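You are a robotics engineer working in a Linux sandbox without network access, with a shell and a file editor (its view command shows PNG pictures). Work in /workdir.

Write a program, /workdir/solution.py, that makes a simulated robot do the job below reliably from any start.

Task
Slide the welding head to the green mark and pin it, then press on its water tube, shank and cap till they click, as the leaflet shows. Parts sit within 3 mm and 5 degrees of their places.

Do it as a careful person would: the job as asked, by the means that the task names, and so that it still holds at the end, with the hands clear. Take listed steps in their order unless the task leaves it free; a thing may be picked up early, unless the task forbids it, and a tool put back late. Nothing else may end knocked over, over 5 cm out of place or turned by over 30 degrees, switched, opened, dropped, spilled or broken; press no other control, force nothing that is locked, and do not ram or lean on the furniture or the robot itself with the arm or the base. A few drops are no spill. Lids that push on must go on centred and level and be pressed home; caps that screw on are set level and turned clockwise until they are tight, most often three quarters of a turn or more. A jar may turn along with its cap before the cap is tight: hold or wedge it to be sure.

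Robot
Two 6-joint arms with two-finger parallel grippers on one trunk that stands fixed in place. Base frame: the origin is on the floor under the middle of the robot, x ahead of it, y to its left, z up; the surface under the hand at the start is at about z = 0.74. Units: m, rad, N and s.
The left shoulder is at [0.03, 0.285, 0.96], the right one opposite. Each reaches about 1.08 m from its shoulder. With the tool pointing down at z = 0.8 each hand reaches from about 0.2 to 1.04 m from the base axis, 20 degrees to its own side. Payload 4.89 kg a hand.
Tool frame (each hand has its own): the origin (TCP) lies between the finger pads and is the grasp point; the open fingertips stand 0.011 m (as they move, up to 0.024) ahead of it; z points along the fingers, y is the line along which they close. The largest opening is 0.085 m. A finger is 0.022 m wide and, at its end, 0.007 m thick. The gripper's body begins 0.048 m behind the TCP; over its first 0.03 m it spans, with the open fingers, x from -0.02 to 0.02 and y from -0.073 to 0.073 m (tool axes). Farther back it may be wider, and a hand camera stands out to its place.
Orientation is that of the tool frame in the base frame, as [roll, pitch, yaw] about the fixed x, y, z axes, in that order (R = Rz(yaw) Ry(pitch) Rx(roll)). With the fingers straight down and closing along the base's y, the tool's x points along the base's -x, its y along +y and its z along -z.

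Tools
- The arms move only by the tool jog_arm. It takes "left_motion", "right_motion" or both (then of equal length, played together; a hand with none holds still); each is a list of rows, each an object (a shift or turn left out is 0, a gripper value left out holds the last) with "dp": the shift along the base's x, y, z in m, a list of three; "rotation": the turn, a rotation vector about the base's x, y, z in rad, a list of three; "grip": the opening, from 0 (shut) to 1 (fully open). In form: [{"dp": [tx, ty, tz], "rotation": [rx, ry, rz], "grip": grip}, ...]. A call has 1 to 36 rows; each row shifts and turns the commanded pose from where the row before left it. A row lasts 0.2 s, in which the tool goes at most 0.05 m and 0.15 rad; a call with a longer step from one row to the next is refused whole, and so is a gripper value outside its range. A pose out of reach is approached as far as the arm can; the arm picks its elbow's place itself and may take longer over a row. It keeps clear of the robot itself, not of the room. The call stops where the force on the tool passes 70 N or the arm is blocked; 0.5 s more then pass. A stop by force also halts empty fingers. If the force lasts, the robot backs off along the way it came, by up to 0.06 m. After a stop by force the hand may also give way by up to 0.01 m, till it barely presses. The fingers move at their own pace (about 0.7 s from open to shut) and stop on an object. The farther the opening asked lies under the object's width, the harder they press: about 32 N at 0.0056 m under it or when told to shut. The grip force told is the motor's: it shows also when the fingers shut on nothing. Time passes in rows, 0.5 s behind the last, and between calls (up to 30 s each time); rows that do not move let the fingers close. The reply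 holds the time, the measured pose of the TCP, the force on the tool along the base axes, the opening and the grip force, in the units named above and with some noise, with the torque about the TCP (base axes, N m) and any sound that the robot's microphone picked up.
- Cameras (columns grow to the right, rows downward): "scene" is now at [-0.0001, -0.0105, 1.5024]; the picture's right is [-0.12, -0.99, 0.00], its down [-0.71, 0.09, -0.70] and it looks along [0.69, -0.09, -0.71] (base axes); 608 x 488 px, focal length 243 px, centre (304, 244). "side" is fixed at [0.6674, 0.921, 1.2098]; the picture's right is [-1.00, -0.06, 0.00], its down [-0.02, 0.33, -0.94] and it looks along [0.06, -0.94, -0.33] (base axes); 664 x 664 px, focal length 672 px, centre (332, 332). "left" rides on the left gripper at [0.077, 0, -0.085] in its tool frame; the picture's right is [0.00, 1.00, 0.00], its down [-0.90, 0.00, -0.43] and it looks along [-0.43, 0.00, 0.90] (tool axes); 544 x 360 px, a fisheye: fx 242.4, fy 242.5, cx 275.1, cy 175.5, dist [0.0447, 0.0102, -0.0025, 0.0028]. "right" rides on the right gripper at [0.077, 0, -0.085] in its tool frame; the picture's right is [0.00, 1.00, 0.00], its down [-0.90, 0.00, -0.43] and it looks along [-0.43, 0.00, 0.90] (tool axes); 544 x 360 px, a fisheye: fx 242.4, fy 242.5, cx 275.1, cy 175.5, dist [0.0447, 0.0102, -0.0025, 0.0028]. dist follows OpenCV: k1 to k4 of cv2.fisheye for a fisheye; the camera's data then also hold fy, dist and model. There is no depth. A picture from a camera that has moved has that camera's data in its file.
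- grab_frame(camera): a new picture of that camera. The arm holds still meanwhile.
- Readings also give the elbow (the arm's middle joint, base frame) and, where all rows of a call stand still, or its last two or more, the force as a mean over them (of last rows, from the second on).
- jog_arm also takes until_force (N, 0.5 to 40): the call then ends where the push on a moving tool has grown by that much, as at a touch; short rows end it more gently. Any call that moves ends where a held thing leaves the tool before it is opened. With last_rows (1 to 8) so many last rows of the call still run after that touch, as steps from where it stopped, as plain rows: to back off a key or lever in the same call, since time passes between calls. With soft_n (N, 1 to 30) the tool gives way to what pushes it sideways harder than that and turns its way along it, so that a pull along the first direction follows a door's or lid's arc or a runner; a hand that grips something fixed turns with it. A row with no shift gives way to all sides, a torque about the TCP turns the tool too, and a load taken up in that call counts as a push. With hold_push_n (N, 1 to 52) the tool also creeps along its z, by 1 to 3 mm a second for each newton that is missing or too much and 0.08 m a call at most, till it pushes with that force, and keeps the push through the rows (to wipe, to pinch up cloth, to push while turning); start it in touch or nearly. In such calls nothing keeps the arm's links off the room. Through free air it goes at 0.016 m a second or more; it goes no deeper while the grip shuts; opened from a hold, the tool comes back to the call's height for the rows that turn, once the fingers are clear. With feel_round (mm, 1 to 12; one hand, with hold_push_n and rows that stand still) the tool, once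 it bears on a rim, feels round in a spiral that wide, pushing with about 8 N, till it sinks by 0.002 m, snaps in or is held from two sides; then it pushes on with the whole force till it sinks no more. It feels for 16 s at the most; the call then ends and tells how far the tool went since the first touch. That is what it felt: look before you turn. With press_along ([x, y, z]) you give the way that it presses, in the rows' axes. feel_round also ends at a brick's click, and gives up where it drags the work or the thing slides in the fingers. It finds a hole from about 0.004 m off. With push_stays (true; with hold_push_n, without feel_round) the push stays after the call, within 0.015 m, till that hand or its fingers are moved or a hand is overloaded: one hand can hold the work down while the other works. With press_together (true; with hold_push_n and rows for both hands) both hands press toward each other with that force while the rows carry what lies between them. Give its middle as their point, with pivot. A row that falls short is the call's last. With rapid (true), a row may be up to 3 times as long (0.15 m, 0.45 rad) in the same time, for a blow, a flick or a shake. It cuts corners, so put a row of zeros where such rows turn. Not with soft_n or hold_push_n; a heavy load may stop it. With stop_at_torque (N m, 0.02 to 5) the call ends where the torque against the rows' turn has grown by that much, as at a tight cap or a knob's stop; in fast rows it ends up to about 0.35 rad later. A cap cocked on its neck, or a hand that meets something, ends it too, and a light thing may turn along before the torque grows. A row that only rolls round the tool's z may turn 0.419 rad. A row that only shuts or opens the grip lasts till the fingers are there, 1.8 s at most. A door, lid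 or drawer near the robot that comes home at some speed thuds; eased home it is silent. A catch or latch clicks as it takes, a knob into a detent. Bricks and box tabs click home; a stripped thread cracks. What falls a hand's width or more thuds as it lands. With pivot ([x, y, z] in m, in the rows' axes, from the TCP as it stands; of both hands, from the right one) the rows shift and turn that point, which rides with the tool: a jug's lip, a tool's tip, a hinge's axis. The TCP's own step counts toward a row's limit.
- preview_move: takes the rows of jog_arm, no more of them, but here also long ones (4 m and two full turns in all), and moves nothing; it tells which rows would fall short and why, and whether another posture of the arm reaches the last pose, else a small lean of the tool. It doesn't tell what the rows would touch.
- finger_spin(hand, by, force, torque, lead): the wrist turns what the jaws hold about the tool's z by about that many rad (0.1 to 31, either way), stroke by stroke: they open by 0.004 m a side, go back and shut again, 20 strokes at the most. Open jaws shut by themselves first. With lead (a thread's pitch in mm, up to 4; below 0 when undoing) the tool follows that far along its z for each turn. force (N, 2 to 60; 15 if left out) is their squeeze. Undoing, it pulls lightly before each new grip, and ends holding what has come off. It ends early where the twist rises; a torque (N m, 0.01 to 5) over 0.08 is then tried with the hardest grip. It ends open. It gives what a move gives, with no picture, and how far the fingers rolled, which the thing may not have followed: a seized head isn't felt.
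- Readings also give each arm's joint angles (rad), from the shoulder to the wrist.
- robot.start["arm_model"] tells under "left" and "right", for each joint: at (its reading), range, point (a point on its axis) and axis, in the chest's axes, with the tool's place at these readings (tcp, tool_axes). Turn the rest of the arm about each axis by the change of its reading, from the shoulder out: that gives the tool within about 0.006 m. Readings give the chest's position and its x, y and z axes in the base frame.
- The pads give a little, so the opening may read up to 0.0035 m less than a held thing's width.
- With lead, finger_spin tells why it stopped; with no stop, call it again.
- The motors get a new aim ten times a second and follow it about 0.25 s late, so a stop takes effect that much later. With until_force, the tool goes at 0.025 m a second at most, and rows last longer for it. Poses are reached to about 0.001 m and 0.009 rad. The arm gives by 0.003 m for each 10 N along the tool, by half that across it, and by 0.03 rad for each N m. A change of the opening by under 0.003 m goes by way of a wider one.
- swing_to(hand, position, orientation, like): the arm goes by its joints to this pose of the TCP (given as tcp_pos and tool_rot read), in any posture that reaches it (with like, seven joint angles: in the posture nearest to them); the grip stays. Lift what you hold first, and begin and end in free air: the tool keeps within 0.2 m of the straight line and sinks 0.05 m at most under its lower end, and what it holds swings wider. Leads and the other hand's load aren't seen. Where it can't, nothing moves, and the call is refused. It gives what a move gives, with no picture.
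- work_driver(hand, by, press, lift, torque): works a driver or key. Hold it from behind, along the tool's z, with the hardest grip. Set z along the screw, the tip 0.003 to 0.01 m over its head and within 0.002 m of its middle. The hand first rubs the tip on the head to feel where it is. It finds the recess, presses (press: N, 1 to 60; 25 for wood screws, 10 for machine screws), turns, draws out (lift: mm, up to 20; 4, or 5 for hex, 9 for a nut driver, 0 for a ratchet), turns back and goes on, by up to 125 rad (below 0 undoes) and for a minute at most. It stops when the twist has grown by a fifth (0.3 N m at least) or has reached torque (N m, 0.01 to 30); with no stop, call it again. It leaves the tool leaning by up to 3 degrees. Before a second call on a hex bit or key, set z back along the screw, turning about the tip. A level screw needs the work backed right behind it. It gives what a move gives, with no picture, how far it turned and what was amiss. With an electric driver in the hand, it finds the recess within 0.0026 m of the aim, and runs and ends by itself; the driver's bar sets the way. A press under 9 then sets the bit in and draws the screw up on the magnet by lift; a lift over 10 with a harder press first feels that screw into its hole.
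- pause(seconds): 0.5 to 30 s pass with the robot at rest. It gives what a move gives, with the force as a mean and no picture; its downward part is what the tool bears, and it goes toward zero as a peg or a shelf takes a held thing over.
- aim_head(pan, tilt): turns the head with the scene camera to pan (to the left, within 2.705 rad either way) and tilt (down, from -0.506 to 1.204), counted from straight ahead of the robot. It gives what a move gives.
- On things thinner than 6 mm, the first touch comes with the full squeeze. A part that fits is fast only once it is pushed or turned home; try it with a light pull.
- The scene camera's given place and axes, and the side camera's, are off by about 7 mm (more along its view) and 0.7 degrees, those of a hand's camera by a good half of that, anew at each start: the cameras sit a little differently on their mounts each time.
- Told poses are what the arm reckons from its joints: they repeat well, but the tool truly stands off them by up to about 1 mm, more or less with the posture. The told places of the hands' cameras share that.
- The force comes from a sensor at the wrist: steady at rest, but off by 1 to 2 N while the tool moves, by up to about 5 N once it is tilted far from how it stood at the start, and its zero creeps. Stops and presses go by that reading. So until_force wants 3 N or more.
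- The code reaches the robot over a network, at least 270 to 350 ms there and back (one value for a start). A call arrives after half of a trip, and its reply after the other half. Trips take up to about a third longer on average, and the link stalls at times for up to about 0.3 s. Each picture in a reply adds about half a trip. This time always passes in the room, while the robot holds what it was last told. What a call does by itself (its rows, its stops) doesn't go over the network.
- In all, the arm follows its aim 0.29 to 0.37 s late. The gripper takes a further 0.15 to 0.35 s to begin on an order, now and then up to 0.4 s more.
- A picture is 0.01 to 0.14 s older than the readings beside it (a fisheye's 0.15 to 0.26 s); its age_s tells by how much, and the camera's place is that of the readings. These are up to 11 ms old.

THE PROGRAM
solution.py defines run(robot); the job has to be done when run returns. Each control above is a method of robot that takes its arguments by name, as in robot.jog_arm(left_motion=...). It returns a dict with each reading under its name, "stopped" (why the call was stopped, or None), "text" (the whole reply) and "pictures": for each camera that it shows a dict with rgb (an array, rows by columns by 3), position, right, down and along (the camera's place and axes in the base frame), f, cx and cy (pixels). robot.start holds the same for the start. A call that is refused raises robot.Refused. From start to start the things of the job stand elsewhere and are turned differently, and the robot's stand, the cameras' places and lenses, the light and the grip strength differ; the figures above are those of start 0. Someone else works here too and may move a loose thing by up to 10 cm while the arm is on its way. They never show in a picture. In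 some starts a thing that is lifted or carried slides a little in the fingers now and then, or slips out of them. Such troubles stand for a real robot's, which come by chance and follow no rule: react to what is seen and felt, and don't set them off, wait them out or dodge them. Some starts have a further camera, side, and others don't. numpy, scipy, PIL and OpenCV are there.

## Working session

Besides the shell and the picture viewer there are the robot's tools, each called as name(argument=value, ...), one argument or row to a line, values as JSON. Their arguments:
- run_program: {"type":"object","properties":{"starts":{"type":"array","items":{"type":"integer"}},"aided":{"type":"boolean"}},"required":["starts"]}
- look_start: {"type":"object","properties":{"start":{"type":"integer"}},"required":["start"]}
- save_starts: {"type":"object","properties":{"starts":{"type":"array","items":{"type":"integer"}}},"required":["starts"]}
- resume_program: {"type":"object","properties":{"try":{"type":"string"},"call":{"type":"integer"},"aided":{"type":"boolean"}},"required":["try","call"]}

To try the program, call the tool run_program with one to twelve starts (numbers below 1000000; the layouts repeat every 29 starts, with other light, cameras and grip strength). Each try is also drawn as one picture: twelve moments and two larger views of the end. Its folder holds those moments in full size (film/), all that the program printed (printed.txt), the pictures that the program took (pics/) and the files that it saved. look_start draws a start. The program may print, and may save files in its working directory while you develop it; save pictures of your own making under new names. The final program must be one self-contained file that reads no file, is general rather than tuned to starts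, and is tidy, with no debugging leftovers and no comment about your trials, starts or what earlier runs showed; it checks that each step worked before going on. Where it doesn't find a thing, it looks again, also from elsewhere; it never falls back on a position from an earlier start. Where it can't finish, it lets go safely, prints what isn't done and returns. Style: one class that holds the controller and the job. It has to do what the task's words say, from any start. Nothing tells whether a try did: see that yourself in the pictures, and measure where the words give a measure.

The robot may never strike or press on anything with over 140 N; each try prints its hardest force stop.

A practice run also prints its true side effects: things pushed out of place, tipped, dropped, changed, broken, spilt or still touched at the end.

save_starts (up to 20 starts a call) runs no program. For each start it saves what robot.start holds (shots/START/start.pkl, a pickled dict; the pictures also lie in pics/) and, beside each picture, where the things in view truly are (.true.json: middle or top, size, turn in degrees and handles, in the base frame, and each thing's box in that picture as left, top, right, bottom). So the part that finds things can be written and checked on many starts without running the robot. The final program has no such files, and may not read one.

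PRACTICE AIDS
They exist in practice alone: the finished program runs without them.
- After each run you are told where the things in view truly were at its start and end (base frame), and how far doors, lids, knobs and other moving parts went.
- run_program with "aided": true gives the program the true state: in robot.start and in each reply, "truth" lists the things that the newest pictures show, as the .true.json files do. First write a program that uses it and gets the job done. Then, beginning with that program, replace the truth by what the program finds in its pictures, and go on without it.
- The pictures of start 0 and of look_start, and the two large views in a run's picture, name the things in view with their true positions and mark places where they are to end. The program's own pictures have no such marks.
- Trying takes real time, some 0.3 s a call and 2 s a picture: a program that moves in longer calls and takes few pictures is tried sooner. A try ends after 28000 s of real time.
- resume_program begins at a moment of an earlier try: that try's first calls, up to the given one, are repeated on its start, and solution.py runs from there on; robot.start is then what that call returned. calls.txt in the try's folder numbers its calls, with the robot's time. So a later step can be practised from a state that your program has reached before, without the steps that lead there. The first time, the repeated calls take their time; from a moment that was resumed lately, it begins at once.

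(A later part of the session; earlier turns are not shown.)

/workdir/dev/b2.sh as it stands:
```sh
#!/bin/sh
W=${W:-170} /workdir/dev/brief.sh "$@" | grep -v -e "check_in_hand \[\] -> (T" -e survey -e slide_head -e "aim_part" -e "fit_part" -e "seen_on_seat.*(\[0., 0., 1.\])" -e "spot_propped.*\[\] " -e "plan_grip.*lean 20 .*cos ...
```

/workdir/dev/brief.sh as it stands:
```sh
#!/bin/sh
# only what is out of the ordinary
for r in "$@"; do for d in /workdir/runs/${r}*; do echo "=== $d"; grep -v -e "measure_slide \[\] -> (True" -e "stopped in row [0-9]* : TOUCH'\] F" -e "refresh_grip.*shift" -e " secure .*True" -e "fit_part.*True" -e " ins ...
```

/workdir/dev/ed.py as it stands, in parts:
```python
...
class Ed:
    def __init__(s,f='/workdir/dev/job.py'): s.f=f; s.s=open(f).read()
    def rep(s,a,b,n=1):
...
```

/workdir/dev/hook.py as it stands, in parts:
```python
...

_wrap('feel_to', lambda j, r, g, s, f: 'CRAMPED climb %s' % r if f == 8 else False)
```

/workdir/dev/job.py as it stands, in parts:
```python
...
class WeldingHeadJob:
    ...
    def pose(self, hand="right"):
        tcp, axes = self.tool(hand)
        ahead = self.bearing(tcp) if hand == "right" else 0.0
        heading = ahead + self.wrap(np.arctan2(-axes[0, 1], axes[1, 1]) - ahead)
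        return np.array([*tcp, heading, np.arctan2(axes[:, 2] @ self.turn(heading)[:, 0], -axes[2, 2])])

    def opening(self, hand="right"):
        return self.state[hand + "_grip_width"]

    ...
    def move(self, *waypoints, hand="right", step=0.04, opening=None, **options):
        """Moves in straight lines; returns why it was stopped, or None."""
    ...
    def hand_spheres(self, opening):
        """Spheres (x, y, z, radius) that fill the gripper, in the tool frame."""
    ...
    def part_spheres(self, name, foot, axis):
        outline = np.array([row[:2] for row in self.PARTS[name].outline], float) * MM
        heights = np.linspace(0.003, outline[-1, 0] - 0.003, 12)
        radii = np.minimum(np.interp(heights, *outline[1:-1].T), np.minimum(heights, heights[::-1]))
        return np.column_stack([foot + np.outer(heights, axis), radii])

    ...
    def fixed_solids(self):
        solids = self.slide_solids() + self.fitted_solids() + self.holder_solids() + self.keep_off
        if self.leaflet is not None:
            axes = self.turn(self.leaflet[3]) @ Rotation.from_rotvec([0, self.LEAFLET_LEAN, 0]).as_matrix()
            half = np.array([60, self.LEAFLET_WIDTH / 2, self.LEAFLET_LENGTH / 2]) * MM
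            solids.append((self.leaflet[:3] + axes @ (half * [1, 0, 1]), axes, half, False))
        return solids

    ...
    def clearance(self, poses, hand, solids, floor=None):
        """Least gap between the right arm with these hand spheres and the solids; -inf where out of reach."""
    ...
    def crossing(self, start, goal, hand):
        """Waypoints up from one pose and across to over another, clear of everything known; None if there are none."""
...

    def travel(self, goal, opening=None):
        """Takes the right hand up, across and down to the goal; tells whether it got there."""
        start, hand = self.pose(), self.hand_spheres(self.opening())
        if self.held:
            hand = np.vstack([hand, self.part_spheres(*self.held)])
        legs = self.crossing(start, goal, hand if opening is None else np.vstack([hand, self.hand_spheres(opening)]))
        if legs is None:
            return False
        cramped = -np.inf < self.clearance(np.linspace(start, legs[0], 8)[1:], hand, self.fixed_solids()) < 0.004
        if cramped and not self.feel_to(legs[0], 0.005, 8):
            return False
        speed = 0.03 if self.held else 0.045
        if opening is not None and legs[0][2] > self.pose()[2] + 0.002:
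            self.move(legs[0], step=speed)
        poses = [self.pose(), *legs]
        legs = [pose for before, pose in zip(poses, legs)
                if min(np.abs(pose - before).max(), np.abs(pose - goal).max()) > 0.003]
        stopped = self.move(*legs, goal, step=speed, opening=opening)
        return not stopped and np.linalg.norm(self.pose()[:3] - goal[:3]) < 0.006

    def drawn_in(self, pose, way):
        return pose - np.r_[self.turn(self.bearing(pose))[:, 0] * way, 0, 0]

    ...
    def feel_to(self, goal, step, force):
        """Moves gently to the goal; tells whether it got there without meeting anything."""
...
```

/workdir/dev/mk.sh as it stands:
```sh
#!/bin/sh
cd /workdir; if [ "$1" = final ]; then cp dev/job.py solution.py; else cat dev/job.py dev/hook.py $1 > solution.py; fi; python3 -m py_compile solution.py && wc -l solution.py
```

```bash
cd /workdir; sed -n 1390,1855p dev/job.py
```

```text
        _, maker, arguments, gap = plan[1]
        grip = maker(name, *self.loose[name], *arguments)
        grip.opening, grip.cost = grip.span + 2 * gap, plan[0]
        grip.follow = lambda: maker(name, *self.loose[name], *arguments)
        return grip

    def fingertip_poses(self, points, headings, solids):
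        """The free poses with the shut fingertips at one of these points."""
        poses = [self.holding([0.011 * np.sign(lean), 0, self.tip_reach(0)], point, heading, lean)
                 for point, heading, lean in product(points, headings, np.arange(-60, 61, 15) * DEG)]
        return [pose for pose in poses if self.room_over(pose, 0, solids) > 0]

    def behind(self, name, way):
        """The points from which fingertips could push a loose part along a level direction."""
        part, (foot, axis) = self.PARTS[name], self.loose[name]
        middle, solids = self.middle(name, foot, axis), self.part_solids(name, foot, axis)
        line = middle - np.outer(np.arange(0, 0.08, 0.002), way)
        points = line[self.distances(line, solids) > 0.009][:3:2]
        points[:, 2] = [max(self.support(point) + 0.003, middle[2] - 0.004) for point in points]
        return points[points[:, 2] < middle[2] + 0.2 * part.width * MM]

    def plan_shove(self, name):
        """How the shut fingertips could move a part toward the open bench: (cost, pose, shift, from above), or None."""
        part, (foot, axis), solids = self.PARTS[name], self.loose[name], self.obstacles(but=name)
        ahead, azimuth = self.bearing(foot), np.arctan2(axis[1], axis[0])
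        tops = [foot + (axis * height + UP * part.width / 2) * MM for height in part.lifts]
        if abs(axis[2]) > 0.7:
            tops = [foot + axis * part.outline[-1][0] * MM * (axis[2] > 0)]
        headings = ahead + self.wrap(azimuth + np.arange(0, 360, 45) * DEG - ahead)
        above = [(pose, True) for pose in self.fingertip_poses(tops, headings, solids)]
        away = (self.middle(name, foot, axis) - self.place(self.slide, [-130, -170, 0])) * [1, 1, 0]
        sunk, options = self.overlap(name, foot, axis, solids), []
        for heading, length in product(headings, (0.05, 0.025)):
            way = self.turn(heading)[:, 0]
            gain = np.linalg.norm(away) - np.linalg.norm(away + length * way)
            if gain > 0 and all(self.overlap(name, foot + length * way * share, axis, solids) < sunk + 0.008
                                for share in (0.5, 1)):
                pushes = self.fingertip_poses(self.behind(name, way), headings, self.obstacles())
                cost = 10.5 - 50 * gain + 2 * abs(np.sin(heading - azimuth))
                options += [(cost + 1.5 * on_top + abs(pose[4]) + abs(pose[3] - ahead) / 2 + self.distrust(pose), pose,
                             np.r_[length * way, 0, 0], on_top)
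                            for pose, on_top in above + [(pose, False) for pose in pushes]]
        plan = self.cheapest(options, lambda pose, shift, _: self.tightness(
            min(self.room_over(pose + shift * share, 0, solids) for share in (0, 0.5, 1)), 0.005))
        return plan and (plan[0], *plan[1][1:])

    # ---------------------------------------------------------------- picking and setting down

    def over(self, pose):
        return self.within_reach(self.raised(pose, max(self.bench + self.CLUTTER + 0.035 - pose[2], 0.07)))

    def shove(self, name, pose, shift, on_top):
        """Moves a loose part along with the shut fingertips, from behind or bearing lightly on its top."""
        self.tried_poses.append(pose)
        if not self.travel(self.over(pose), 0.0):
            return
        if self.feel_to(self.raised(pose, 0.012), 0.005, 6):
            touched = not self.feel_to(self.raised(pose, -0.012 * on_top), 0.002, 3)
            if touched == on_top:
                start = self.raised(self.pose(), -0.0015 * on_top)
                self.move(start, start + shift, step=0.002, until_force=10)
                self.loose[name] = self.loose[name][0] + (self.pose() - start)[:3], self.loose[name][1]
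        self.move(self.over(self.pose()), step=0.015)

    def follow_part(self, name, grip, limit):
        """Moves the planned grip along with the part by a new picture; tells whether the part is still there.

        A part that hardly shows is taken to be there once it has been found at that place for the second time.
        """
        if self.on_seat(name, *self.loose[name]):
            return True
        views = [self.take()]
        masks = [self.open_to_view(views[0], name)]
        (foot, axis), _ = self.refine_part(name, *self.loose[name], views, masks, give=0.2)
        shift = self.middle(name, foot, axis) - self.middle(name, *self.loose[name])
        if self.agreement(name, foot, axis, views, masks) < 0.35 or np.linalg.norm(shift) > limit:
            return sum(np.linalg.norm((tried - grip.pose)[:3]) < 0.03 for tried in self.tried_poses) > 1
        self.loose[name] = foot, axis
        grip.pose = (grip.follow() or grip).pose
        return True

    def pick(self, name, grip):
        """Takes a loose part and lifts it; tells whether it is in the hand."""
        above = self.over(grip.pose)
        self.tried_poses.append(grip.pose)
        if not self.travel(above, grip.opening) or not self.follow_part(name, grip, 0.005):
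            return False
        if self.feel_to(self.raised(grip.pose, 0.004), 0.005, 6) and self.follow_part(name, grip, 0.004):
            self.move(grip.pose, step=0.001, until_force=5)
            self.set_opening(0)
            if -0.0035 < self.opening() - grip.width < 0.0023:
                self.tried_poses.pop()
                self.held = name, *self.in_hand(name, grip, *self.tool("right"))
                if name == "shank" and self.on_seat(name, *self.loose[name]):
                    self.press(self.PARTS[name].press)
                    if self.due() < 0:
                        self.let_go()
                        return False
                self.move(self.raised(self.pose(), 0.025), step=0.006)
                return self.still_held()
            self.set_opening(max(self.opening() + 0.008, grip.opening))
        self.move(above, step=0.015)
        return False

    def still_held(self):
        """Tells whether a part is in the hand, and notes where to look for one that has slipped out."""
        if self.held and self.opening() < 0.6 * self.PARTS[self.held[0]].width * MM:
            name, (foot, axis) = self.held[0], self.held_part()
            if name == "tube":
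                self.tube_points = axis + 0.3 * self.unit(self.seat(name) - self.loose[name][0])
            self.loose[name] = np.r_[foot[:2], self.support(foot)], UP
            self.held = None
        return self.held is not None

    def feel_to(self, goal, step, force):
        """Moves gently to the goal; tells whether it got there without meeting anything."""
        for _ in range(5):
            before = self.pose()
            if not self.move(goal, step=step, until_force=force):
                return True
            if np.linalg.norm((self.pose() - before)[:3]) < 0.001 or (self.held and not self.still_held()):
                break
        return False

    def let_go(self):
        """Opens the fingers a little and takes the hand straight up."""
        self.set_opening(self.opening() + 0.011)
        self.held = None
        self.move(self.raised(self.pose(), 0.03), step=0.008)
        self.move(self.within_reach(self.raised(self.pose(), 0.05)), step=0.02)

    def stances(self):
        """The hand's leans at which the held part would stand, lie or nearly lie, as (cost, lean)."""
        name, _, axis = self.held
        if abs(axis[1]) > 0.9:
            return [(1, self.pose()[4])]
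        upright = self.upright_lean(axis)
        level = [self.wrap(upright + side * np.pi / 2) for side in (-1, 1)]
        stances = [(0, upright)] * (name in ("shank", "cap")) + [(1, lean) for lean in level]
        stances += [(1 + 6 * (abs(lean) - 0.7), 0.7 * np.sign(lean)) for lean in level if 0.7 < abs(lean) < 1.7]
        return [(cost, lean) for cost, lean in stances if abs(lean) < 72 * DEG]

    def set_down(self):
        """Stands or lays the held part on a free piece of the bench, so that it can be taken anew."""
        name, foot_in_tool, axis_in_tool = self.held
        solids, stances, options = self.obstacles(), self.stances(), []
        for spot in self.place(self.slide, self.grid(range(-300, 101, 50), range(-350, 101, 50), [0])):
            room = self.distances(spot[None] + 0.01 * UP, solids)[0]
            if room > 0.06 and 0.45 < spot[0] < 0.85:
                cost = 0.3 / min(room, 0.14) + np.linalg.norm((spot - self.pose()[:3])[:2])
                options += [(cost + abs(turn) / 200 + more, spot, self.bearing(spot) + turn * DEG, lean)
                            for turn in range(-120, 121, 30) for more, lean in stances]

        def lay(spot, heading, lean):
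            axis = self.attitude(heading, lean) @ axis_in_tool
            height = self.rest_height(name, np.arccos(np.clip(axis[2], -1, 1)))
            self.loose[name] = spot + UP * height - axis * self.PARTS[name].middle * MM, axis
            return self.holding(foot_in_tool, self.loose[name][0], heading, lean)

        def extra_cost(*option):
            pose = lay(*option)
            cost = self.tightness(self.room_over(pose, self.opening() + 0.011, solids), 0.02) + self.distrust(pose)
            grip = self.plan_grip(name, self.fitting_grips(name, *self.loose[name])) if cost < np.inf else None
            return cost + (6 if grip is None else np.clip(4 * (grip.cost - 2), 0, 6))

        plan = self.cheapest(options, extra_cost)
        pose = plan and lay(*plan[1][1:])
        if plan is None or not self.travel(self.raised(pose, 0.03)):
            pose = self.raised(self.pose(), self.bench - self.pose()[2])
        self.tried_poses.append(pose)
        if self.still_held():
            self.feel_to(self.raised(pose, -0.01), 0.002, 3)
        if self.still_held():
            self.loose[name] = self.held_part()
            if name == "tube":
                self.tube_points = self.loose[name][1]
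            self.let_go()

    # ---------------------------------------------------------------- fitting

    def check_in_hand(self, view):
        """Measures how the part sits between the pads now, taking the plainest change that fits; tells if it could."""
        changes = [(0, (0.7, 0.5, 1.2), 0)]
        changes += [(slid, (4, 0.5, 1.2), 0.05) for slid in (0, 4, 8, 13, 19, -4)]
        changes += [(slid, (4, 1.5, 6), 0.17) for slid in (0, 6, 13)]
        fits = [(*self.fit_in_hand(view, slid, spread), doubt) for slid, spread, doubt in changes]
        foot, axis, share, _ = max(fits, key=lambda fit: fit[2] - fit[3])
        if share <= 0.5:
            return False
        name = self.held[0]
        self.held = name, foot, axis
        if self.end_for_end(name, *self.held_part(), [view], [view.free]):
            self.held = name, *self.reverse(name, foot, axis)
            return False
        return True

    def aim_part(self):
        """Brings the held part over its seat by way of a last look beside the slide; tells whether it got there."""
        name = self.held[0]
        part = self.PARTS[name]
        for looked in (False, True):
            lean = self.upright_lean(self.held[2])
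            plan = self.plan_fitting(name, self.held[1], lean)
            if plan is None:
                return False
            height = max(part.entry * MM + 0.02, 0 if looked else self.CLUTTER + 0.01)
            point = self.on_head([part.seat[0], part.seat[1] if looked else -95, height / MM])
            arrived = self.travel(self.holding(self.held[1], point, plan[1], lean))
            if not self.still_held() or not arrived:
                return False
            if not looked:
                view = self.take()
                self.measure_slide(view)
                if not self.check_in_hand(view):
                    return False
        return True

    def over_seat(self):
        """The held part's foot, from its seat."""
        return self.held_part()[0] - self.seat(self.held[0])

    def line_up(self, aside):
        """Brings the held part just over its mate in steps that average out the arm's scatter."""
        part = self.PARTS[self.held[0]]
        rise = (part.entry - part.seat[2]) * MM + 0.018 - self.over_seat()[2]
        if rise > 0.003:
            self.move(self.raised(self.pose(), rise), step=0.006)
        for count in range(1, 6):
            shift = (aside - self.over_seat()) * [1, 1, 0] / count - 0.003 * UP
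            if self.jog("right", [{"dp": shift.tolist()}], until_force=5):
                break

    def sink(self, depth, step):
        """Goes straight down by so much; tells whether it got there without meeting anything."""
        goal = self.pose()[2] - depth
        for _ in range(5):
            before = self.pose()[2]
            count = int(np.clip(np.ceil((before - goal) / step), 1, 36))
            stopped = self.jog("right", [{"dp": [0, 0, (goal - before) / count]}] * count, until_force=4)
            if not stopped or before - self.pose()[2] < 0.001:
                return not stopped
        return False

    def press(self, force, rows=6, **options):
        self.jog("right", [{}] * rows, hold_push_n=force, press_along=[0, 0, -1], **options)

    def due(self):
        """How many clicks are missing on the parts that were fitted."""
        return sum(self.PARTS[name].clicks for name in self.fitted) - self.clicks

    def settle_in_socket(self):
        """Lets the held shank right itself in the socket, and takes hold of it again."""
        self.sink(self.over_seat()[2] - 0.003, 0.001)
        self.set_opening(self.opening() + 0.005)
        self.set_opening(0)
        tcp, axes = self.tool("right")
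        foot = (self.seat("shank") + 0.001 * UP - tcp) @ axes
        self.held = "shank", np.array([foot[0], self.held[1][1], foot[2]]), UP @ axes

    def reseat_tube(self):
        """Presses the tube home again with the rim of the held shank; tells whether it clicked."""
        self.line_up(0.006 * self.tool("right")[1][:, 1])
        if self.still_held() and not self.sink(0.01, 0.001):
            self.press(self.PARTS["tube"].press)
        self.line_up(np.zeros(3))
        return self.still_held() and self.due() <= 0

    def tap_round(self):
        """Taps the held tube down at points round where it stands, until it clicks."""
        due, centre = self.due(), self.pose()[:3]
        for angle in np.array([0, 180, 60, 240, 120, 300]) * DEG:
            shift = centre + 0.0021 * self.turn(angle)[:, 0] - self.pose()[:3]
            rows = [{"dp": [0, 0, 0.004]}, {}, {"dp": [*shift[:2], 0]}, {}] + [{"dp": [0, 0, -0.0007]}] * 13
            self.jog("right", rows, until_force=6)
            if self.due() < due or not self.still_held():
                return

    def push_home(self):
        """Lowers the held part, feeling for the way where it catches on a rim; tells whether it went in."""
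        name, feels = self.held[0], 0
        self.line_up(np.zeros(3))
        due = self.due()
        for _ in range(9):
            if name == "shank" and self.due() > 0 and self.still_held():
                if self.over_seat()[2] < 0.012:
                    self.settle_in_socket()
                if not self.reseat_tube():
                    break
                due = 0
            if self.over_seat()[2] < 0.008 or self.sink(self.over_seat()[2] - 0.006, 0.002):
                if name == "shank" and self.due() > 0:
                    continue
                if self.still_held():
                    self.sink(0.015, 0.001)
            if not self.still_held():
                break
            if self.due() < due or self.over_seat()[2] < (0.017 if name == "tube" else 0.0065):
                self.press(5 if self.due() < due else self.PARTS[name].press)
                if name == "tube" and self.due() >= due:
                    self.tap_round()
                return name != "tube" or self.due() < due
            feels += 1
            if feels > 3:
                break
            self.press(8, 5, feel_round=4)
        return False

    def press_top(self, name):
        """Presses a part on its seat with the shut fingertips; returns how far over its seat it is felt, or None."""
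        part = self.PARTS[name]
        top = self.seat(name) + UP * part.outline[-1][0] * MM
        tip, hand = np.array([0, 0, self.tip_reach(0)]), self.hand_spheres(0)
        solids, rise = self.slide_solids(), None
        options = [(lean / 10 + abs(turn) / 60, self.holding(tip, top, self.slide[3] + turn * DEG, lean * DEG))
                   for lean in range(0, 36, 5) for turn in range(-30, 91, 15)]
        plan = self.cheapest(options, lambda pose: self.tightness(self.clearance([pose], hand, solids), 0.006))
        if plan is not None and self.travel(self.raised(plan[1][1], 0.03), 0.0):
            pose = self.raised(plan[1][1], part.outline[-2][1] * MM * np.tan(plan[1][1][4]))
            if not self.feel_to(self.raised(pose, -0.006), 0.001, 4):
                self.press(part.press + 4, 8)
                rise = self.pose()[2] - pose[2]
            self.move(self.raised(self.pose(), 0.05), step=0.01)
        return rise

    def seen_on_seat(self, name):
        """The pose in which the part shows on its seat, or None. Pin and tube must fit edge for edge."""
        seat, rises, views = self.seat(name), np.arange(-0.002, 0.0151, 0.0005), []
        for heading in (45, -40, 80):
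            view = self.look_at(self.middle(name, seat, UP), self.slide[3] + heading * DEG, 25 * DEG, 0.2)
            if view is None:
                continue
            views.append(view)
            scores = self.likeness(name, seat, UP, [view], [view.free], np.outer(rises, UP))
            foot = seat + UP * rises[scores > scores.max() - 0.02].mean()
            _, share = self.fit_outline(name, lambda shift: (foot + shift[:3] * MM, UP), 3, [view], [view.free],
                                        (2.5, 1.5))
            if scores.max() > 0.5 and (share > 0.72 or name in ("shank", "cap")):
                return None if self.end_for_end(name, foot, UP, [view], [view.free]) else (foot, UP)
        return self.spot_toppled_tube(views) if name == "tube" and views else None

    def spot_toppled_tube(self, views):
        """The pose of the tube where it leans in the socket, or None."""
        masks = [view.free for view in views]
        poses = [(self.seat("tube") + 0.002 * UP - self.turn(heading)[:, 0] * max(tilt - 17, 0) * 0.38 * MM,
                  self.direction(heading, tilt * DEG))
                 for heading in np.arange(0, 360, 6) * DEG for tilt in range(4, 45, 5)]
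        guess = max(poses, key=lambda pose: self.likeness("tube", *pose, views, masks)[0])
        score, foot, axis = self.judged("tube", *guess, views, masks, give=1)
        return (foot, axis) if score > 0.4 and self.on_seat("tube", foot, axis) else None

    def take_part(self, name):
        """Picks a located part up, or shoves it to where there is more room; returns the grip on it, or None."""
        pose = self.loose[name]
        for self.leeway in (0.0, 0.0025, 0.005):
            grip = self.plan_grip(name, self.fitting_grips(name, *pose) + self.lifting_grips(name, *pose))
            shove = None if self.on_seat(name, *pose) or (grip and grip.cost < 10) else self.plan_shove(name)
            if grip or shove:
                break
        self.leeway = 0.0
        self.require(grip or shove, f"there is no room to take the {name}")
        if shove and (grip is None or shove[0] < grip.cost):
            self.shove(name, *shove[1:])
        elif self.pick(name, grip):
            return grip
        return None

    def fit_part(self, name):
        """One go at taking a part to its seat. A part that is not found is sought once more, by fainter signs."""
        if not self.locate(name):
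            self.secure(name)
            if name not in self.fitted and not self.on_seat(name, *self.loose[name]):
                self.require(name not in self.elusive, f"the {name} was not found")
                self.elusive.add(name)
            return
        by_pin = np.linalg.norm((self.middle(name, *self.loose[name]) - self.seat("pin"))[:2]) < 0.04
        grip, went_in = self.take_part(name), False
        for attempt in range(2 if grip and grip.direct else 0):
            if not self.aim_part():
                break
            went_in = self.push_home()
            if went_in or not self.still_held():
                self.let_go()
                break
            clear = self.on_head([0, 0, self.PARTS[name].entry + 15])[2] - self.held_part()[0][2]
            self.move(self.raised(self.pose(), clear), step=0.005)
            if not self.still_held():
                break
            if name == "tube" and attempt == 1:
                self.held = name, *self.reverse(*self.held)
        if self.still_held():
            self.set_down()
        elif went_in or np.linalg.norm((self.loose[name][0] - self.seat(name))[:2]) < 0.02:
            self.secure(name)
        if grip and by_pin and name != "pin":
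            self.secure("pin")

    def secure(self, name):
        """Checks a part on its seat and presses it from above until it is home; else notes what must come off."""
        self.loose.pop(name, None)
        self.fitted.add(name)
        if name == "shank" and "cap" in self.fitted:
            name = "cap"
        pose = self.seen_on_seat(name)
        rise = None if pose is None or pose[1] is not UP else pose[0][2] - self.seat(name)[2]
        for presses in range(1 if name == "tube" else 3):
            if rise is not None and (rise > 0.0028 or (self.due() > 0 and not presses)):
                rise = self.press_top(name)
                pose = None if rise is None else (self.seat(name) + rise * UP, UP)
        if rise is not None and rise <= 0.0028 and self.due() <= 0:
            return
        if name == "cap" and rise is not None:
            self.require(rise <= 0.0028, "the cap sits cocked on the shank")
            name, pose = "shank", (self.seat("shank"), UP)
        self.fitted.remove(name)
        self.loose[name] = pose or (self.on_head([0, -35, 40]), UP)

    # ---------------------------------------------------------------- the job

    @staticmethod
    def require(condition, complaint):
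        if not condition:
            raise RuntimeError(complaint)

    def missing(self):
        return [name for name in self.PARTS if name not in self.fitted]

    def fit_parts(self):
        goes = dict.fromkeys(self.PARTS, 0)
        while self.missing():
            name = self.missing()[0]
            goes[name] += 1
            self.require(goes[name] <= 30, f"the {name} would not go home")
            if name == "pin" and not self.at_mark(0.002):
                self.slide_head()
            self.fit_part(name)
            bare = "shank" in self.missing() and not self.on_seat("shank", *self.loose.get("shank", (0, 0 * UP)))
            if bare and "tube" in self.fitted and self.due() > 0:
                self.secure("tube")

    def work(self):
        views = self.find_slide()
        self.mark = self.spot_mark(views)
        self.require(self.mark is not None, "the green mark was not found")
        self.survey(views)
        self.slide_head()
        self.fit_parts()
        self.require(self.at_mark(0.0035), "the welding head has left the mark")

    def stand_clear(self):
        if self.held:
            self.set_down()
        if self.slide is not None:
            self.travel(np.array([0.45, -0.3, self.bench + 0.33, 0, 0]), self.FULL_OPENING)

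    def run(self):
        try:
            self.work()
            print("Done: the head is pinned at the mark, and tube, shank and cap have clicked home.")
        except Exception as trouble:
            left = ["head"] * (not self.at_mark(0.0035)) + self.missing()
            print(f"Stopped: {trouble}. Not done: {', '.join(left)}.")
        self.stand_clear()


def run(robot):
    WeldingHeadJob(robot).run()
```

```bash
cd /workdir; cp dev/job.py dev/job_v10.py; cat > dev/p19.py <<'EOF'
s = open('/workdir/dev/job.py').read()
old = s[s.index('    def travel(self, goal, opening=None):'):s.index('    def drawn_in(self, pose, way):')]
new = '''    def cramped(self, start, end, hand):
        return -np.inf < self.clearance(np.linspace(start, end, 8)[1:], hand, self.fixed_solids()) < 0.004

    def travel(self, goal, opening=None):
        """Takes the right hand up, across and down to the goal, gently where it is cramped; tells if it got there."""
        start, hand = self.pose(), self.hand_spheres(self.opening())
        if self.held:
            hand = np.vstack([hand, self.part_spheres(*self.held)])
        new_hand = hand if opening is None else self.hand_spheres(opening)
        legs = self.crossing(start, goal, hand if opening is None else np.vstack([hand, new_hand]))
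        if legs is None or (self.cramped(start, legs[0], hand) and not self.feel_to(legs[0], 0.005, 8)):
            return False
        speed = 0.03 if self.held else 0.045
        if opening is not None and legs[0][2] > self.pose()[2] + 0.002:
            self.move(legs[0], step=speed)
        end = legs[-1] if self.cramped(legs[-1], goal, new_hand) else goal
        legs = [pose for before, pose in zip([self.pose(), *legs], legs)
                if min(np.abs(pose - before).max(), np.abs(pose - end).max()) > 0.003]
        if self.move(*legs, end, step=speed, opening=opening) or not (end is goal or self.feel_to(goal, 0.005, 8)):
            return False
        return np.linalg.norm(self.pose()[:3] - goal[:3]) < 0.006

'''
s = s.replace(old, new)
open('/workdir/dev/job.py', 'w').write(s)
EOF
python3 dev/p19.py; awk 'length > 120' dev/job.py; sed -i "s/'CRAMPED climb %s' % r/'CRAMPED %s %s' % (r, g)/" dev/hook.py dev/x_go2.py; cat dev/x_go2.py; dev/mk.sh dev/x_go2.py
```

```text
def run(robot):
    t = round(robot.start['time'])
    run_, n = min(((675, '042_start79', 103), (443, '042_start68', 64)), key=lambda e: abs(e[0] - t))[1:]
    j = resumed(robot, run_, n)
    if n == 103:
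        j.fitted.discard('tube'); j.loose['tube'] = (j.on_head([0, -35, 40]), UP); j.elusive.add('tube')
    j.run()
1969 solution.py
```

View /workdir/runs/044_start68/film.png

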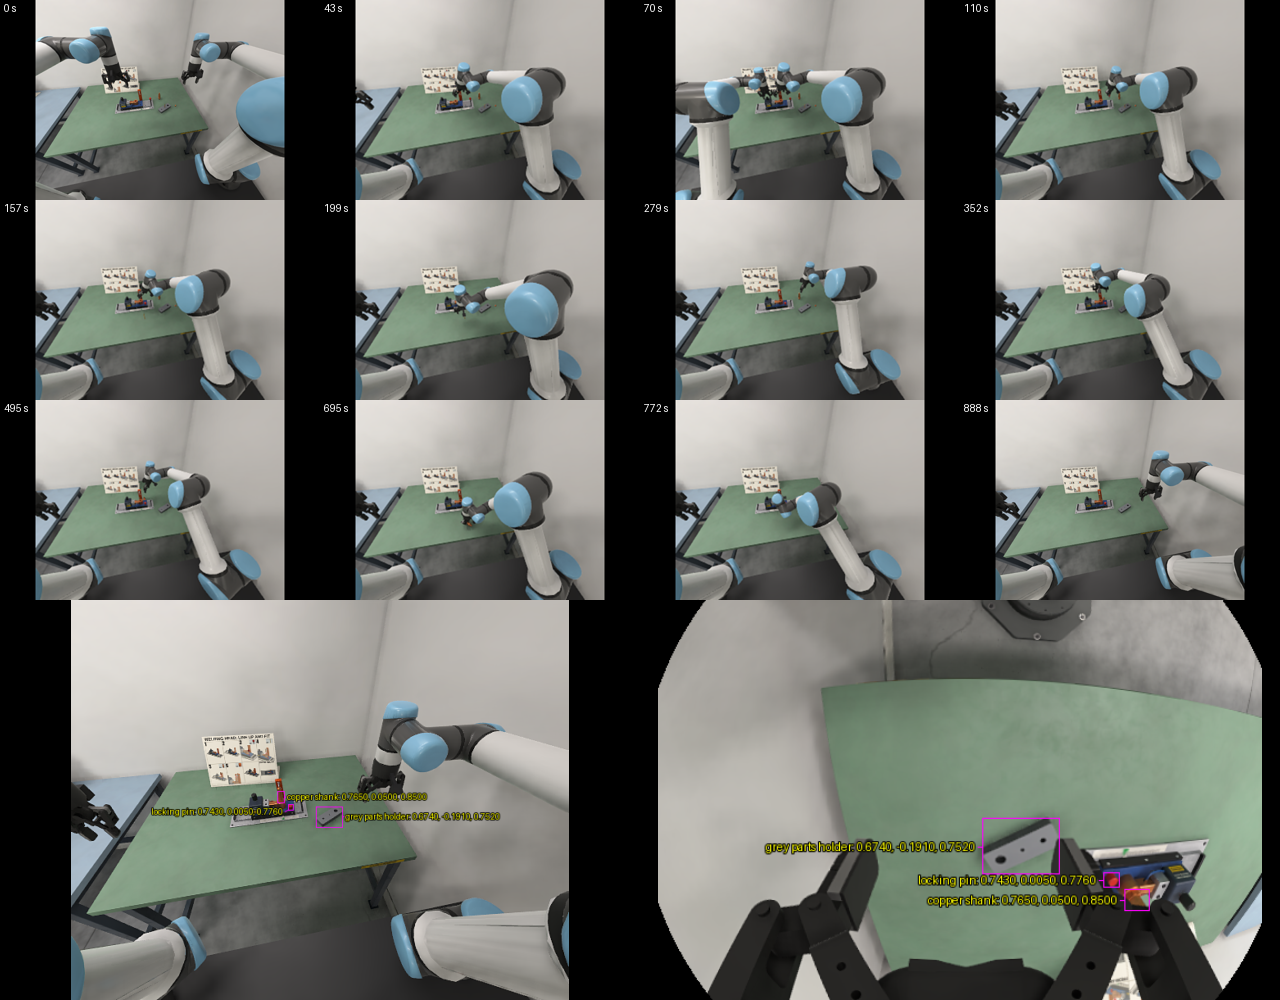

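resume_program(
  try="runs/042_start68",
  call=189,
  aided=true,
)

```text
start 68: the program ran to its end; ended at 835 s after 163 calls; force stops 0; side effects: none; picture: runs/045_start68/film.png
truly, at the start (base frame, m): locking pin middle [0.811, -0.054, 0.773], turned 140.0 degrees; brass water tube middle [0.674, -0.191, 0.78], turned -61.0 degrees; copper shank middle [0.834, -0.161, 0.788], turned -156.0 degrees; copper tip cap middle [0.692, -0.316, 0.75], turned -81.0 degrees; grey parts holder middle [0.674, -0.191, 0.752], turned -61.0 degrees; welding head middle [0.765, 0.174, 0.792], slid to 0.0 (shut 0.0, open 0.05)
truly, at the end (base frame, m): locking pin middle [0.743, 0.005, 0.776], turned -147.0 degrees; brass water tube middle [0.765, 0.05, 0.834], turned -49.0 degrees; copper shank middle [0.765, 0.05, 0.85], turned 60.0 degrees; copper tip cap middle [0.765, 0.05, 0.899], turned -90.0 degrees; grey parts holder middle [0.674, -0.191, 0.752], turned -61.0 degrees
truly, parts that move: welding head slides from 0 (shut) to 50 (open) mm: 0 at the start, 0 to 49.9 on the way, 49.8 at the end
Done: the head is pinned at the mark, and tube, shank and cap have clicked home.
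```

```bash
cd /workdir; W=200 dev/b2.sh 045_start68 | head -60; cp dev/job.py dev/job_v11.py; dev/mk.sh
```

```text
=== /workdir/runs/045_start68
 468.6 c201 spot_propped ['shank'] -> [((0.74), 116), ((0.74), 116), ((0.73), 116)] #69
 468.6 c201 plan_grip ['shank'] -> LIFT head 3 lean 0 h 60 open 45 w 24 cost 6.0 #69
 487.6 c205 feel_to [] -> CRAMPED False [0.8481 0.0031 0.8829 0.0548 0. ] #69
 487.6 c205 travel [] -> FAILED [0.8481 0.0031 0.8829 0.0548 0. ] at [ 0.8488 0.0019 0.8867 0.0476 -0.005 ] #69
 487.6 c205 pick ['shank'] -> (False, 0.0451, 0.1, None) #69
 491.9 c208 feel_to [] -> CRAMPED False [ 0.8312 -0.0075 0.9596 0.0476 -0.005 ] #69
 491.9 c208 travel [] -> FAILED [ 0.7701 0.0209 0.9296 -0.1117 0.2094] at [ 0.8482 0.0011 0.8893 0.0526 -0.009 ] #69
 494.8 c210 feel_to [] -> CRAMPED False [ 0.8306 -0.0083 0.9605 0.0526 -0.009 ] #69
 494.8 c210 travel [] -> FAILED [ 0.7581 0.0223 0.9455 -0.1117 0.2094] at [ 0.8477 0.0008 0.8924 0.0506 -0.009 ] #69
 496.2 c211 feel_to [] -> CRAMPED False [ 0.8301 -0.0086 0.9596 0.0506 -0.009 ] #69
 496.2 c211 travel [] -> FAILED [ 0.7753 0.0419 0.9296 -0.3735 0.2094] at [ 0.8477 0.0002 0.8929 0.0526 -0.008 ] #69
 501.4 c213 feel_to [] -> CRAMPED True [ 0.8301 -0.0092 0.9578 0.0526 -0.008 ] #69
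 527.4 c226 spot_propped ['shank'] -> [((0.8), 116), ((0.8), 116), ((0.77), 115)] #74
 527.4 c226 plan_grip ['shank'] -> LIFT head 3 lean 0 h 60 open 44 w 24 cost 7.6 #74
 550.1 c231 feel_to [] -> CRAMPED False [0.8485 0.0031 0.8829 0.0609 0. ] #74
 550.1 c231 travel [] -> FAILED [0.8485 0.0031 0.8829 0.0609 0. ] at [ 0.848 0.0011 0.8929 0.0576 -0.004 ] #74
 550.1 c231 pick ['shank'] -> (False, 0.0451, 0.1, None) #74
 557.5 c236 feel_to [] -> CRAMPED False [ 0.8304 -0.0083 0.9594 0.0576 -0.004 ] #74
 557.5 c236 travel [] -> FAILED [ 0.7705 0.0208 0.9294 -0.1121 0.2094] at [ 0.8419 -0.0017 0.9112 0.0606 0.003 ] #74
 560.7 c237 feel_to [] -> CRAMPED True [ 0.8331 -0.0064 0.9603 0.0606 0.003 ] #74
 584.8 c249 spot_propped ['shank'] -> [((0.81), 116), ((0.79), 116), ((0.38), 62)] #79
 584.8 c249 plan_grip ['shank'] -> LIFT head 3 lean 0 h 60 open 44 w 24 cost 15.5 #79
 584.8 c249 plan_shove ['shank'] -> cost 13.1 head 93 lean 30 shift [ 3. -50.] PUSH #79
 609.3 c252 feel_to [] -> CRAMPED True [0.8518 0.0315 0.8829 1.6314 0.5236] #79
 622.5 c255 TRUTH moved copper shank [0.856, 0.012, 0.765] -> [0.88, -0.033, 0.753] 92 121.0
 625.1 c256 shove ['shank'] -> [ 0.8546 -0.0179 0.8828 1.6298 0.52 ] #79
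 649.8 c268 plan_grip ['shank'] -> LIFT head 30 lean 0 h 45 open 45 w 24 cost 3.0 #84
 688.8 c282 set_down [] -> None #86
 712.8 c295 plan_grip ['shank'] -> fit head 42 lean -43 h 38 open 44 w 24 cost 0.0 #91
 744.2 c307 feel_to [] -> CRAMPED True [0.7496 0.0499 0.9456 0.0031 0.8737] #94
 764.3 c316 push_home [] -> (True, 'foot-seat [ 1.4 -0. -0.7]') #94
 821.3 c345 push_home [] -> (True, 'foot-seat [ 0.7 -0.4 -0.1]') #100
1960 solution.py
```

```bash
cd /workdir; dev/mk.sh final; cmp dev/job.py solution.py && echo same; grep -n -E "open\(|pickle|truth|import " solution.py
```

```text
1857 solution.py
same
8:from itertools import product
9:from types import SimpleNamespace
11:import cv2
12:import numpy as np
13:from scipy import ndimage
14:from scipy.optimize import least_squares
15:from scipy.spatial.transform import Rotation
```

run_program(
  starts=[124,125,126,127,128,129,130,131,132,133,134,135],
)

```text
start 124: the program ran to its end; ended at 306 s after 145 calls; force stops 0; side effects: none; picture: runs/046_start124/film.png
truly, at the start (base frame, m): locking pin middle [0.629, -0.162, 0.765], turned 177.0 degrees; brass water tube middle [0.658, -0.138, 0.78], turned -64.0 degrees; copper shank middle [0.908, -0.111, 0.788], turned 165.0 degrees; copper tip cap middle [0.8, -0.123, 0.75], turned -24.0 degrees; welding head middle [0.815, 0.174, 0.792], slid to 0.0 (shut 0.0, open 0.05); grey parts holder middle [0.658, -0.138, 0.752], turned -64.0 degrees
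truly, at the end (base frame, m): locking pin middle [0.793, 0.005, 0.776], turned -164.0 degrees; brass water tube middle [0.815, 0.05, 0.834], turned -94.0 degrees; copper shank middle [0.815, 0.05, 0.85], turned 146.0 degrees; copper tip cap middle [0.815, 0.05, 0.899], turned -46.0 degrees; grey parts holder middle [0.658, -0.138, 0.752], turned -64.0 degrees
truly, parts that move: welding head slides from 0 (shut) to 50 (open) mm: 0 at the start, 0 to 50.4 on the way, 49.9 at the end
Done: the head is pinned at the mark, and tube, shank and cap have clicked home.

start 125: the program ran to its end; ended at 329 s after 160 calls; force stops 0; side effects: none; picture: runs/046_start125/film.png
truly, at the start (base frame, m): locking pin middle [0.821, -0.242, 0.765], turned 17.0 degrees; brass water tube middle [0.642, -0.146, 0.78], turned -61.0 degrees; copper shank middle [0.849, -0.187, 0.788], turned -150.0 degrees; copper tip cap middle [0.642, -0.298, 0.75], turned 92.0 degrees; welding head middle [0.765, 0.124, 0.792], slid to 0.0 (shut 0.0, open 0.05); grey parts holder middle [0.642, -0.146, 0.752], turned -61.0 degrees
truly, at the end (base frame, m): locking pin middle [0.743, -0.045, 0.776], turned 50.0 degrees; brass water tube middle [0.765, 0.001, 0.834], turned -93.0 degrees; copper shank middle [0.765, 0.001, 0.85], turned -167.0 degrees; copper tip cap middle [0.765, 0.001, 0.899], turned 81.0 degrees; grey parts holder middle [0.643, -0.148, 0.752], turned -61.0 degrees
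truly, parts that move: welding head slides from 0 (shut) to 50 (open) mm: 0 at the start, 0 to 52.8 on the way, 49.3 at the end
Done: the head is pinned at the mark, and tube, shank and cap have clicked home.

start 126: the program ran to its end; ended at 310 s after 162 calls; force stops 0; side effects: none; picture: runs/046_start126/film.png
truly, at the start (base frame, m): locking pin middle [0.811, -0.054, 0.773], turned 140.0 degrees; brass water tube middle [0.674, -0.191, 0.78], turned -61.0 degrees; copper shank middle [0.834, -0.161, 0.788], turned -156.0 degrees; copper tip cap middle [0.692, -0.316, 0.75], turned -81.0 degrees; welding head middle [0.765, 0.174, 0.792], slid to 0.0 (shut 0.0, open 0.05); grey parts holder middle [0.674, -0.191, 0.752], turned -61.0 degrees
truly, at the end (base frame, m): locking pin middle [0.743, 0.005, 0.776], turned 159.0 degrees; brass water tube middle [0.765, 0.05, 0.834], turned -79.0 degrees; copper shank middle [0.765, 0.05, 0.85], turned -175.0 degrees; copper tip cap middle [0.765, 0.05, 0.899], turned -90.0 degrees; grey parts holder middle [0.674, -0.19, 0.752], turned -61.0 degrees
truly, parts that move: welding head slides from 0 (shut) to 50 (open) mm: 0 at the start, -2.6 to 51.6 on the way, 49.8 at the end
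Done: the head is pinned at the mark, and tube, shank and cap have clicked home.

start 127: the program ran to its end; ended at 327 s after 160 calls; force stops 0; side effects: none; picture: runs/046_start127/film.png
truly, at the start (base frame, m): locking pin middle [0.945, -0.19, 0.765], turned 9.0 degrees; brass water tube middle [0.763, -0.279, 0.78], turned -111.0 degrees; copper shank middle [1.073, -0.157, 0.788], turned 81.0 degrees; copper tip cap middle [0.896, -0.233, 0.75], turned -118.0 degrees; welding head middle [0.815, 0.075, 0.792], slid to 0.0 (shut 0.0, open 0.05)
truly, at the end (base frame, m): locking pin middle [0.793, -0.095, 0.776], turned 39.0 degrees; brass water tube middle [0.815, -0.049, 0.834], turned -123.0 degrees; copper shank middle [0.815, -0.049, 0.85], turned 65.0 degrees; copper tip cap middle [0.815, -0.049, 0.899], turned 157.0 degrees; grey parts holder middle [0.763, -0.279, 0.752], turned -111.0 degrees
truly, parts that move: welding head slides from 0 (shut) to 50 (open) mm: 0 at the start, -0.3 to 51 on the way, 49.3 at the end
Done: the head is pinned at the mark, and tube, shank and cap have clicked home.

start 128: the program ran to its end; ended at 615 s after 280 calls; force stops 0; side effects: none; picture: runs/046_start128/film.png
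truly, at the start (base frame, m): locking pin middle [0.662, -0.222, 0.765], turned -139.0 degrees; brass water tube middle [0.849, -0.209, 0.78], turned -73.0 degrees; copper shank middle [0.99, -0.164, 0.788], turned -11.0 degrees; copper tip cap middle [0.66, 0.006, 0.75], turned -18.0 degrees; grey parts holder middle [0.849, -0.209, 0.752], turned -73.0 degrees; welding head middle [0.815, 0.174, 0.792], slid to 0.0 (shut 0.0, open 0.05)
truly, at the end (base frame, m): locking pin middle [0.793, 0.005, 0.776], turned -113.0 degrees; brass water tube middle [0.815, 0.05, 0.834], turned -65.0 degrees; copper shank middle [0.815, 0.05, 0.85], turned 59.0 degrees; copper tip cap middle [0.815, 0.05, 0.899], turned -42.0 degrees
truly, parts that move: welding head slides from 0 (shut) to 50 (open) mm: 0 at the start, 0 to 50.2 on the way, 49.4 at the end
Done: the head is pinned at the mark, and tube, shank and cap have clicked home.

start 129: the program ran to its end; ended at 424 s after 202 calls; force stops 0; side effects: none; picture: runs/046_start129/film.png
truly, at the start (base frame, m): locking pin middle [0.551, -0.006, 0.765], turned 73.0 degrees; brass water tube middle [0.838, -0.212, 0.78], turned -69.0 degrees; copper shank middle [0.582, -0.274, 0.788], turned -21.0 degrees; copper tip cap middle [0.723, -0.21, 0.75], turned 44.0 degrees; welding head middle [0.765, 0.174, 0.792], slid to 0.0 (shut 0.0, open 0.05)
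truly, at the end (base frame, m): locking pin middle [0.743, 0.005, 0.776], turned 78.0 degrees; brass water tube middle [0.765, 0.05, 0.834], turned -84.0 degrees; copper shank middle [0.765, 0.05, 0.85], turned 59.0 degrees; copper tip cap middle [0.765, 0.05, 0.899], turned 28.0 degrees
truly, parts that move: welding head slides from 0 (shut) to 50 (open) mm: 0 at the start, 0 to 50.4 on the way, 49.8 at the end
Done: the head is pinned at the mark, and tube, shank and cap have clicked home.

start 130: the program ran to its end; ended at 318 s after 149 calls; force stops 0; side effects: none; picture: runs/046_start130/film.png
truly, at the start (base frame, m): locking pin middle [0.762, -0.194, 0.765], turned 8.0 degrees; brass water tube middle [0.588, -0.183, 0.78], turned -99.0 degrees; copper shank middle [0.886, -0.111, 0.788], turned -38.0 degrees; copper tip cap middle [0.79, -0.058, 0.75], turned 151.0 degrees; grey parts holder middle [0.588, -0.183, 0.752], turned -99.0 degrees; welding head middle [0.665, 0.174, 0.792], slid to 0.0 (shut 0.0, open 0.05)
truly, at the end (base frame, m): locking pin middle [0.643, 0.005, 0.776], turned 35.0 degrees; brass water tube middle [0.665, 0.05, 0.834], turned -124.0 degrees; copper shank middle [0.665, 0.05, 0.85], turned -59.0 degrees; copper tip cap middle [0.665, 0.05, 0.899], turned 123.0 degrees; grey parts holder middle [0.588, -0.183, 0.752], turned -99.0 degrees
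truly, parts that move: welding head slides from 0 (shut) to 50 (open) mm: 0 at the start, -1.2 to 50.6 on the way, 50.3 at the end
Done: the head is pinned at the mark, and tube, shank and cap have clicked home.

start 131: the program ran to its end; ended at 329 s after 160 calls; force stops 0; side effects: none; picture: runs/046_start131/film.png
truly, at the start (base frame, m): locking pin middle [0.822, -0.179, 0.773], turned -105.0 degrees; brass water tube middle [0.736, -0.301, 0.78], turned -90.0 degrees; copper shank middle [0.909, -0.165, 0.788], turned 48.0 degrees; copper tip cap middle [0.573, -0.199, 0.75], turned -101.0 degrees; welding head middle [0.765, 0.075, 0.792], slid to 0.0 (shut 0.0, open 0.05); grey parts holder middle [0.736, -0.301, 0.752], turned -90.0 degrees
truly, at the end (base frame, m): locking pin middle [0.743, -0.095, 0.777], turned -78.0 degrees; brass water tube middle [0.765, -0.049, 0.834], turned -105.0 degrees; copper shank middle [0.765, -0.049, 0.85], turned 30.0 degrees; copper tip cap middle [0.765, -0.049, 0.899], turned -124.0 degrees; grey parts holder middle [0.736, -0.301, 0.752], turned -90.0 degrees
truly, parts that move: welding head slides from 0 (shut) to 50 (open) mm: 0 at the start, -0.5 to 51.4 on the way, 49.2 at the end
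Done: the head is pinned at the mark, and tube, shank and cap have clicked home.

start 132: the program ran to its end; ended at 479 s after 215 calls; force stops 0; side effects: none; picture: runs/046_start132/film.png
truly, at the start (base frame, m): locking pin middle [0.725, -0.276, 0.765], turned -69.0 degrees; brass water tube middle [0.613, -0.241, 0.78], turned -69.0 degrees; copper shank middle [0.828, -0.059, 0.796], turned 82.0 degrees; copper tip cap middle [0.818, -0.384, 0.75], turned 73.0 degrees; welding head middle [0.765, 0.125, 0.792], slid to 0.0 (shut 0.0, open 0.05); grey parts holder middle [0.613, -0.241, 0.752], turned -69.0 degrees
truly, at the end (base frame, m): locking pin middle [0.743, -0.045, 0.776], turned 50.0 degrees; brass water tube middle [0.765, 0.0, 0.834], turned -58.0 degrees; copper shank middle [0.765, 0.0, 0.85], turned 51.0 degrees; copper tip cap middle [0.765, 0.0, 0.899], turned 70.0 degrees; grey parts holder middle [0.613, -0.239, 0.752], turned -69.0 degrees
truly, parts that move: welding head slides from 0 (shut) to 50 (open) mm: 0 at the start, -2.5 to 51.2 on the way, 49.9 at the end
Done: the head is pinned at the mark, and tube, shank and cap have clicked home.

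start 133: the program ran to its end; ended at 312 s after 146 calls; force stops 0; side effects: none; picture: runs/046_start133/film.png
truly, at the start (base frame, m): locking pin middle [0.378, -0.028, 0.765], turned -173.0 degrees; brass water tube middle [0.641, -0.226, 0.78], turned -90.0 degrees; copper shank middle [0.429, -0.016, 0.788], turned -139.0 degrees; copper tip cap middle [0.71, -0.095, 0.75], turned 144.0 degrees; welding head middle [0.565, 0.175, 0.792], slid to 0.0 (shut 0.0, open 0.05); grey parts holder middle [0.641, -0.226, 0.752], turned -90.0 degrees; leaflet middle [0.801, 0.209, 0.873], turned -104.0 degrees
truly, at the end (base frame, m): locking pin middle [0.543, 0.005, 0.776], turned -180.0 degrees; brass water tube middle [0.565, 0.051, 0.834], turned -107.0 degrees; copper shank middle [0.565, 0.051, 0.85], turned 178.0 degrees; copper tip cap middle [0.565, 0.051, 0.899], turned 118.0 degrees; grey parts holder middle [0.641, -0.226, 0.752], turned -90.0 degrees
truly, parts that move: welding head slides from 0 (shut) to 50 (open) mm: 0 at the start, -0.1 to 50.1 on the way, 49.4 at the end
Done: the head is pinned at the mark, and tube, shank and cap have clicked home.

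start 134: the program ran to its end; ended at 307 s after 144 calls; force stops 0; side effects: none; picture: runs/046_start134/film.png
truly, at the start (base frame, m): locking pin middle [0.63, -0.119, 0.765], turned -36.0 degrees; brass water tube middle [0.785, -0.223, 0.78], turned -66.0 degrees; copper shank middle [0.965, -0.119, 0.788], turned -52.0 degrees; copper tip cap middle [0.895, -0.236, 0.75], turned 180.0 degrees
truly, at the end (base frame, m): locking pin middle [0.793, 0.005, 0.776], turned -19.0 degrees; brass water tube middle [0.815, 0.05, 0.834], turned -83.0 degrees; copper shank middle [0.815, 0.05, 0.85], turned -70.0 degrees; copper tip cap middle [0.815, 0.05, 0.899], turned 168.0 degrees
truly, parts that move: welding head slides from 0 (shut) to 50 (open) mm: 0 at the start, 0 to 50.4 on the way, 49.7 at the end
Done: the head is pinned at the mark, and tube, shank and cap have clicked home.

start 135: the program ran to its end; ended at 1981 s after 1075 calls; force stops 0; side effects: none; picture: runs/046_start135/film.png
truly, at the start (base frame, m): locking pin middle [0.692, -0.306, 0.765], turned -36.0 degrees; brass water tube middle [0.825, -0.221, 0.78], turned -96.0 degrees; copper shank middle [0.642, -0.083, 0.788], turned -23.0 degrees; copper tip cap middle [0.933, -0.197, 0.75], turned 95.0 degrees; welding head middle [0.865, 0.124, 0.792], slid to 0.0 (shut 0.0, open 0.05)
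truly, at the end (base frame, m): locking pin middle [0.843, -0.045, 0.776], turned 46.0 degrees; brass water tube middle [0.865, 0.0, 0.834], turned -106.0 degrees; copper shank middle [0.711, -0.064, 0.753], turned -10.0 degrees; copper tip cap middle [0.933, -0.197, 0.75], turned 95.0 degrees; welding head middle [0.865, 0.074, 0.792], slid to 0.0503 (shut 0.0, open 0.05); grey parts holder middle [0.826, -0.221, 0.752], turned -96.0 degrees; leaflet middle [1.136, 0.337, 0.873], turned -101.0 degrees
truly, parts that move: welding head slides from 0 (shut) to 50 (open) mm: 0 at the start, -0.7 to 51 on the way, 50.3 at the end
Stopped: the shank was not found. Not done: shank, cap.
```

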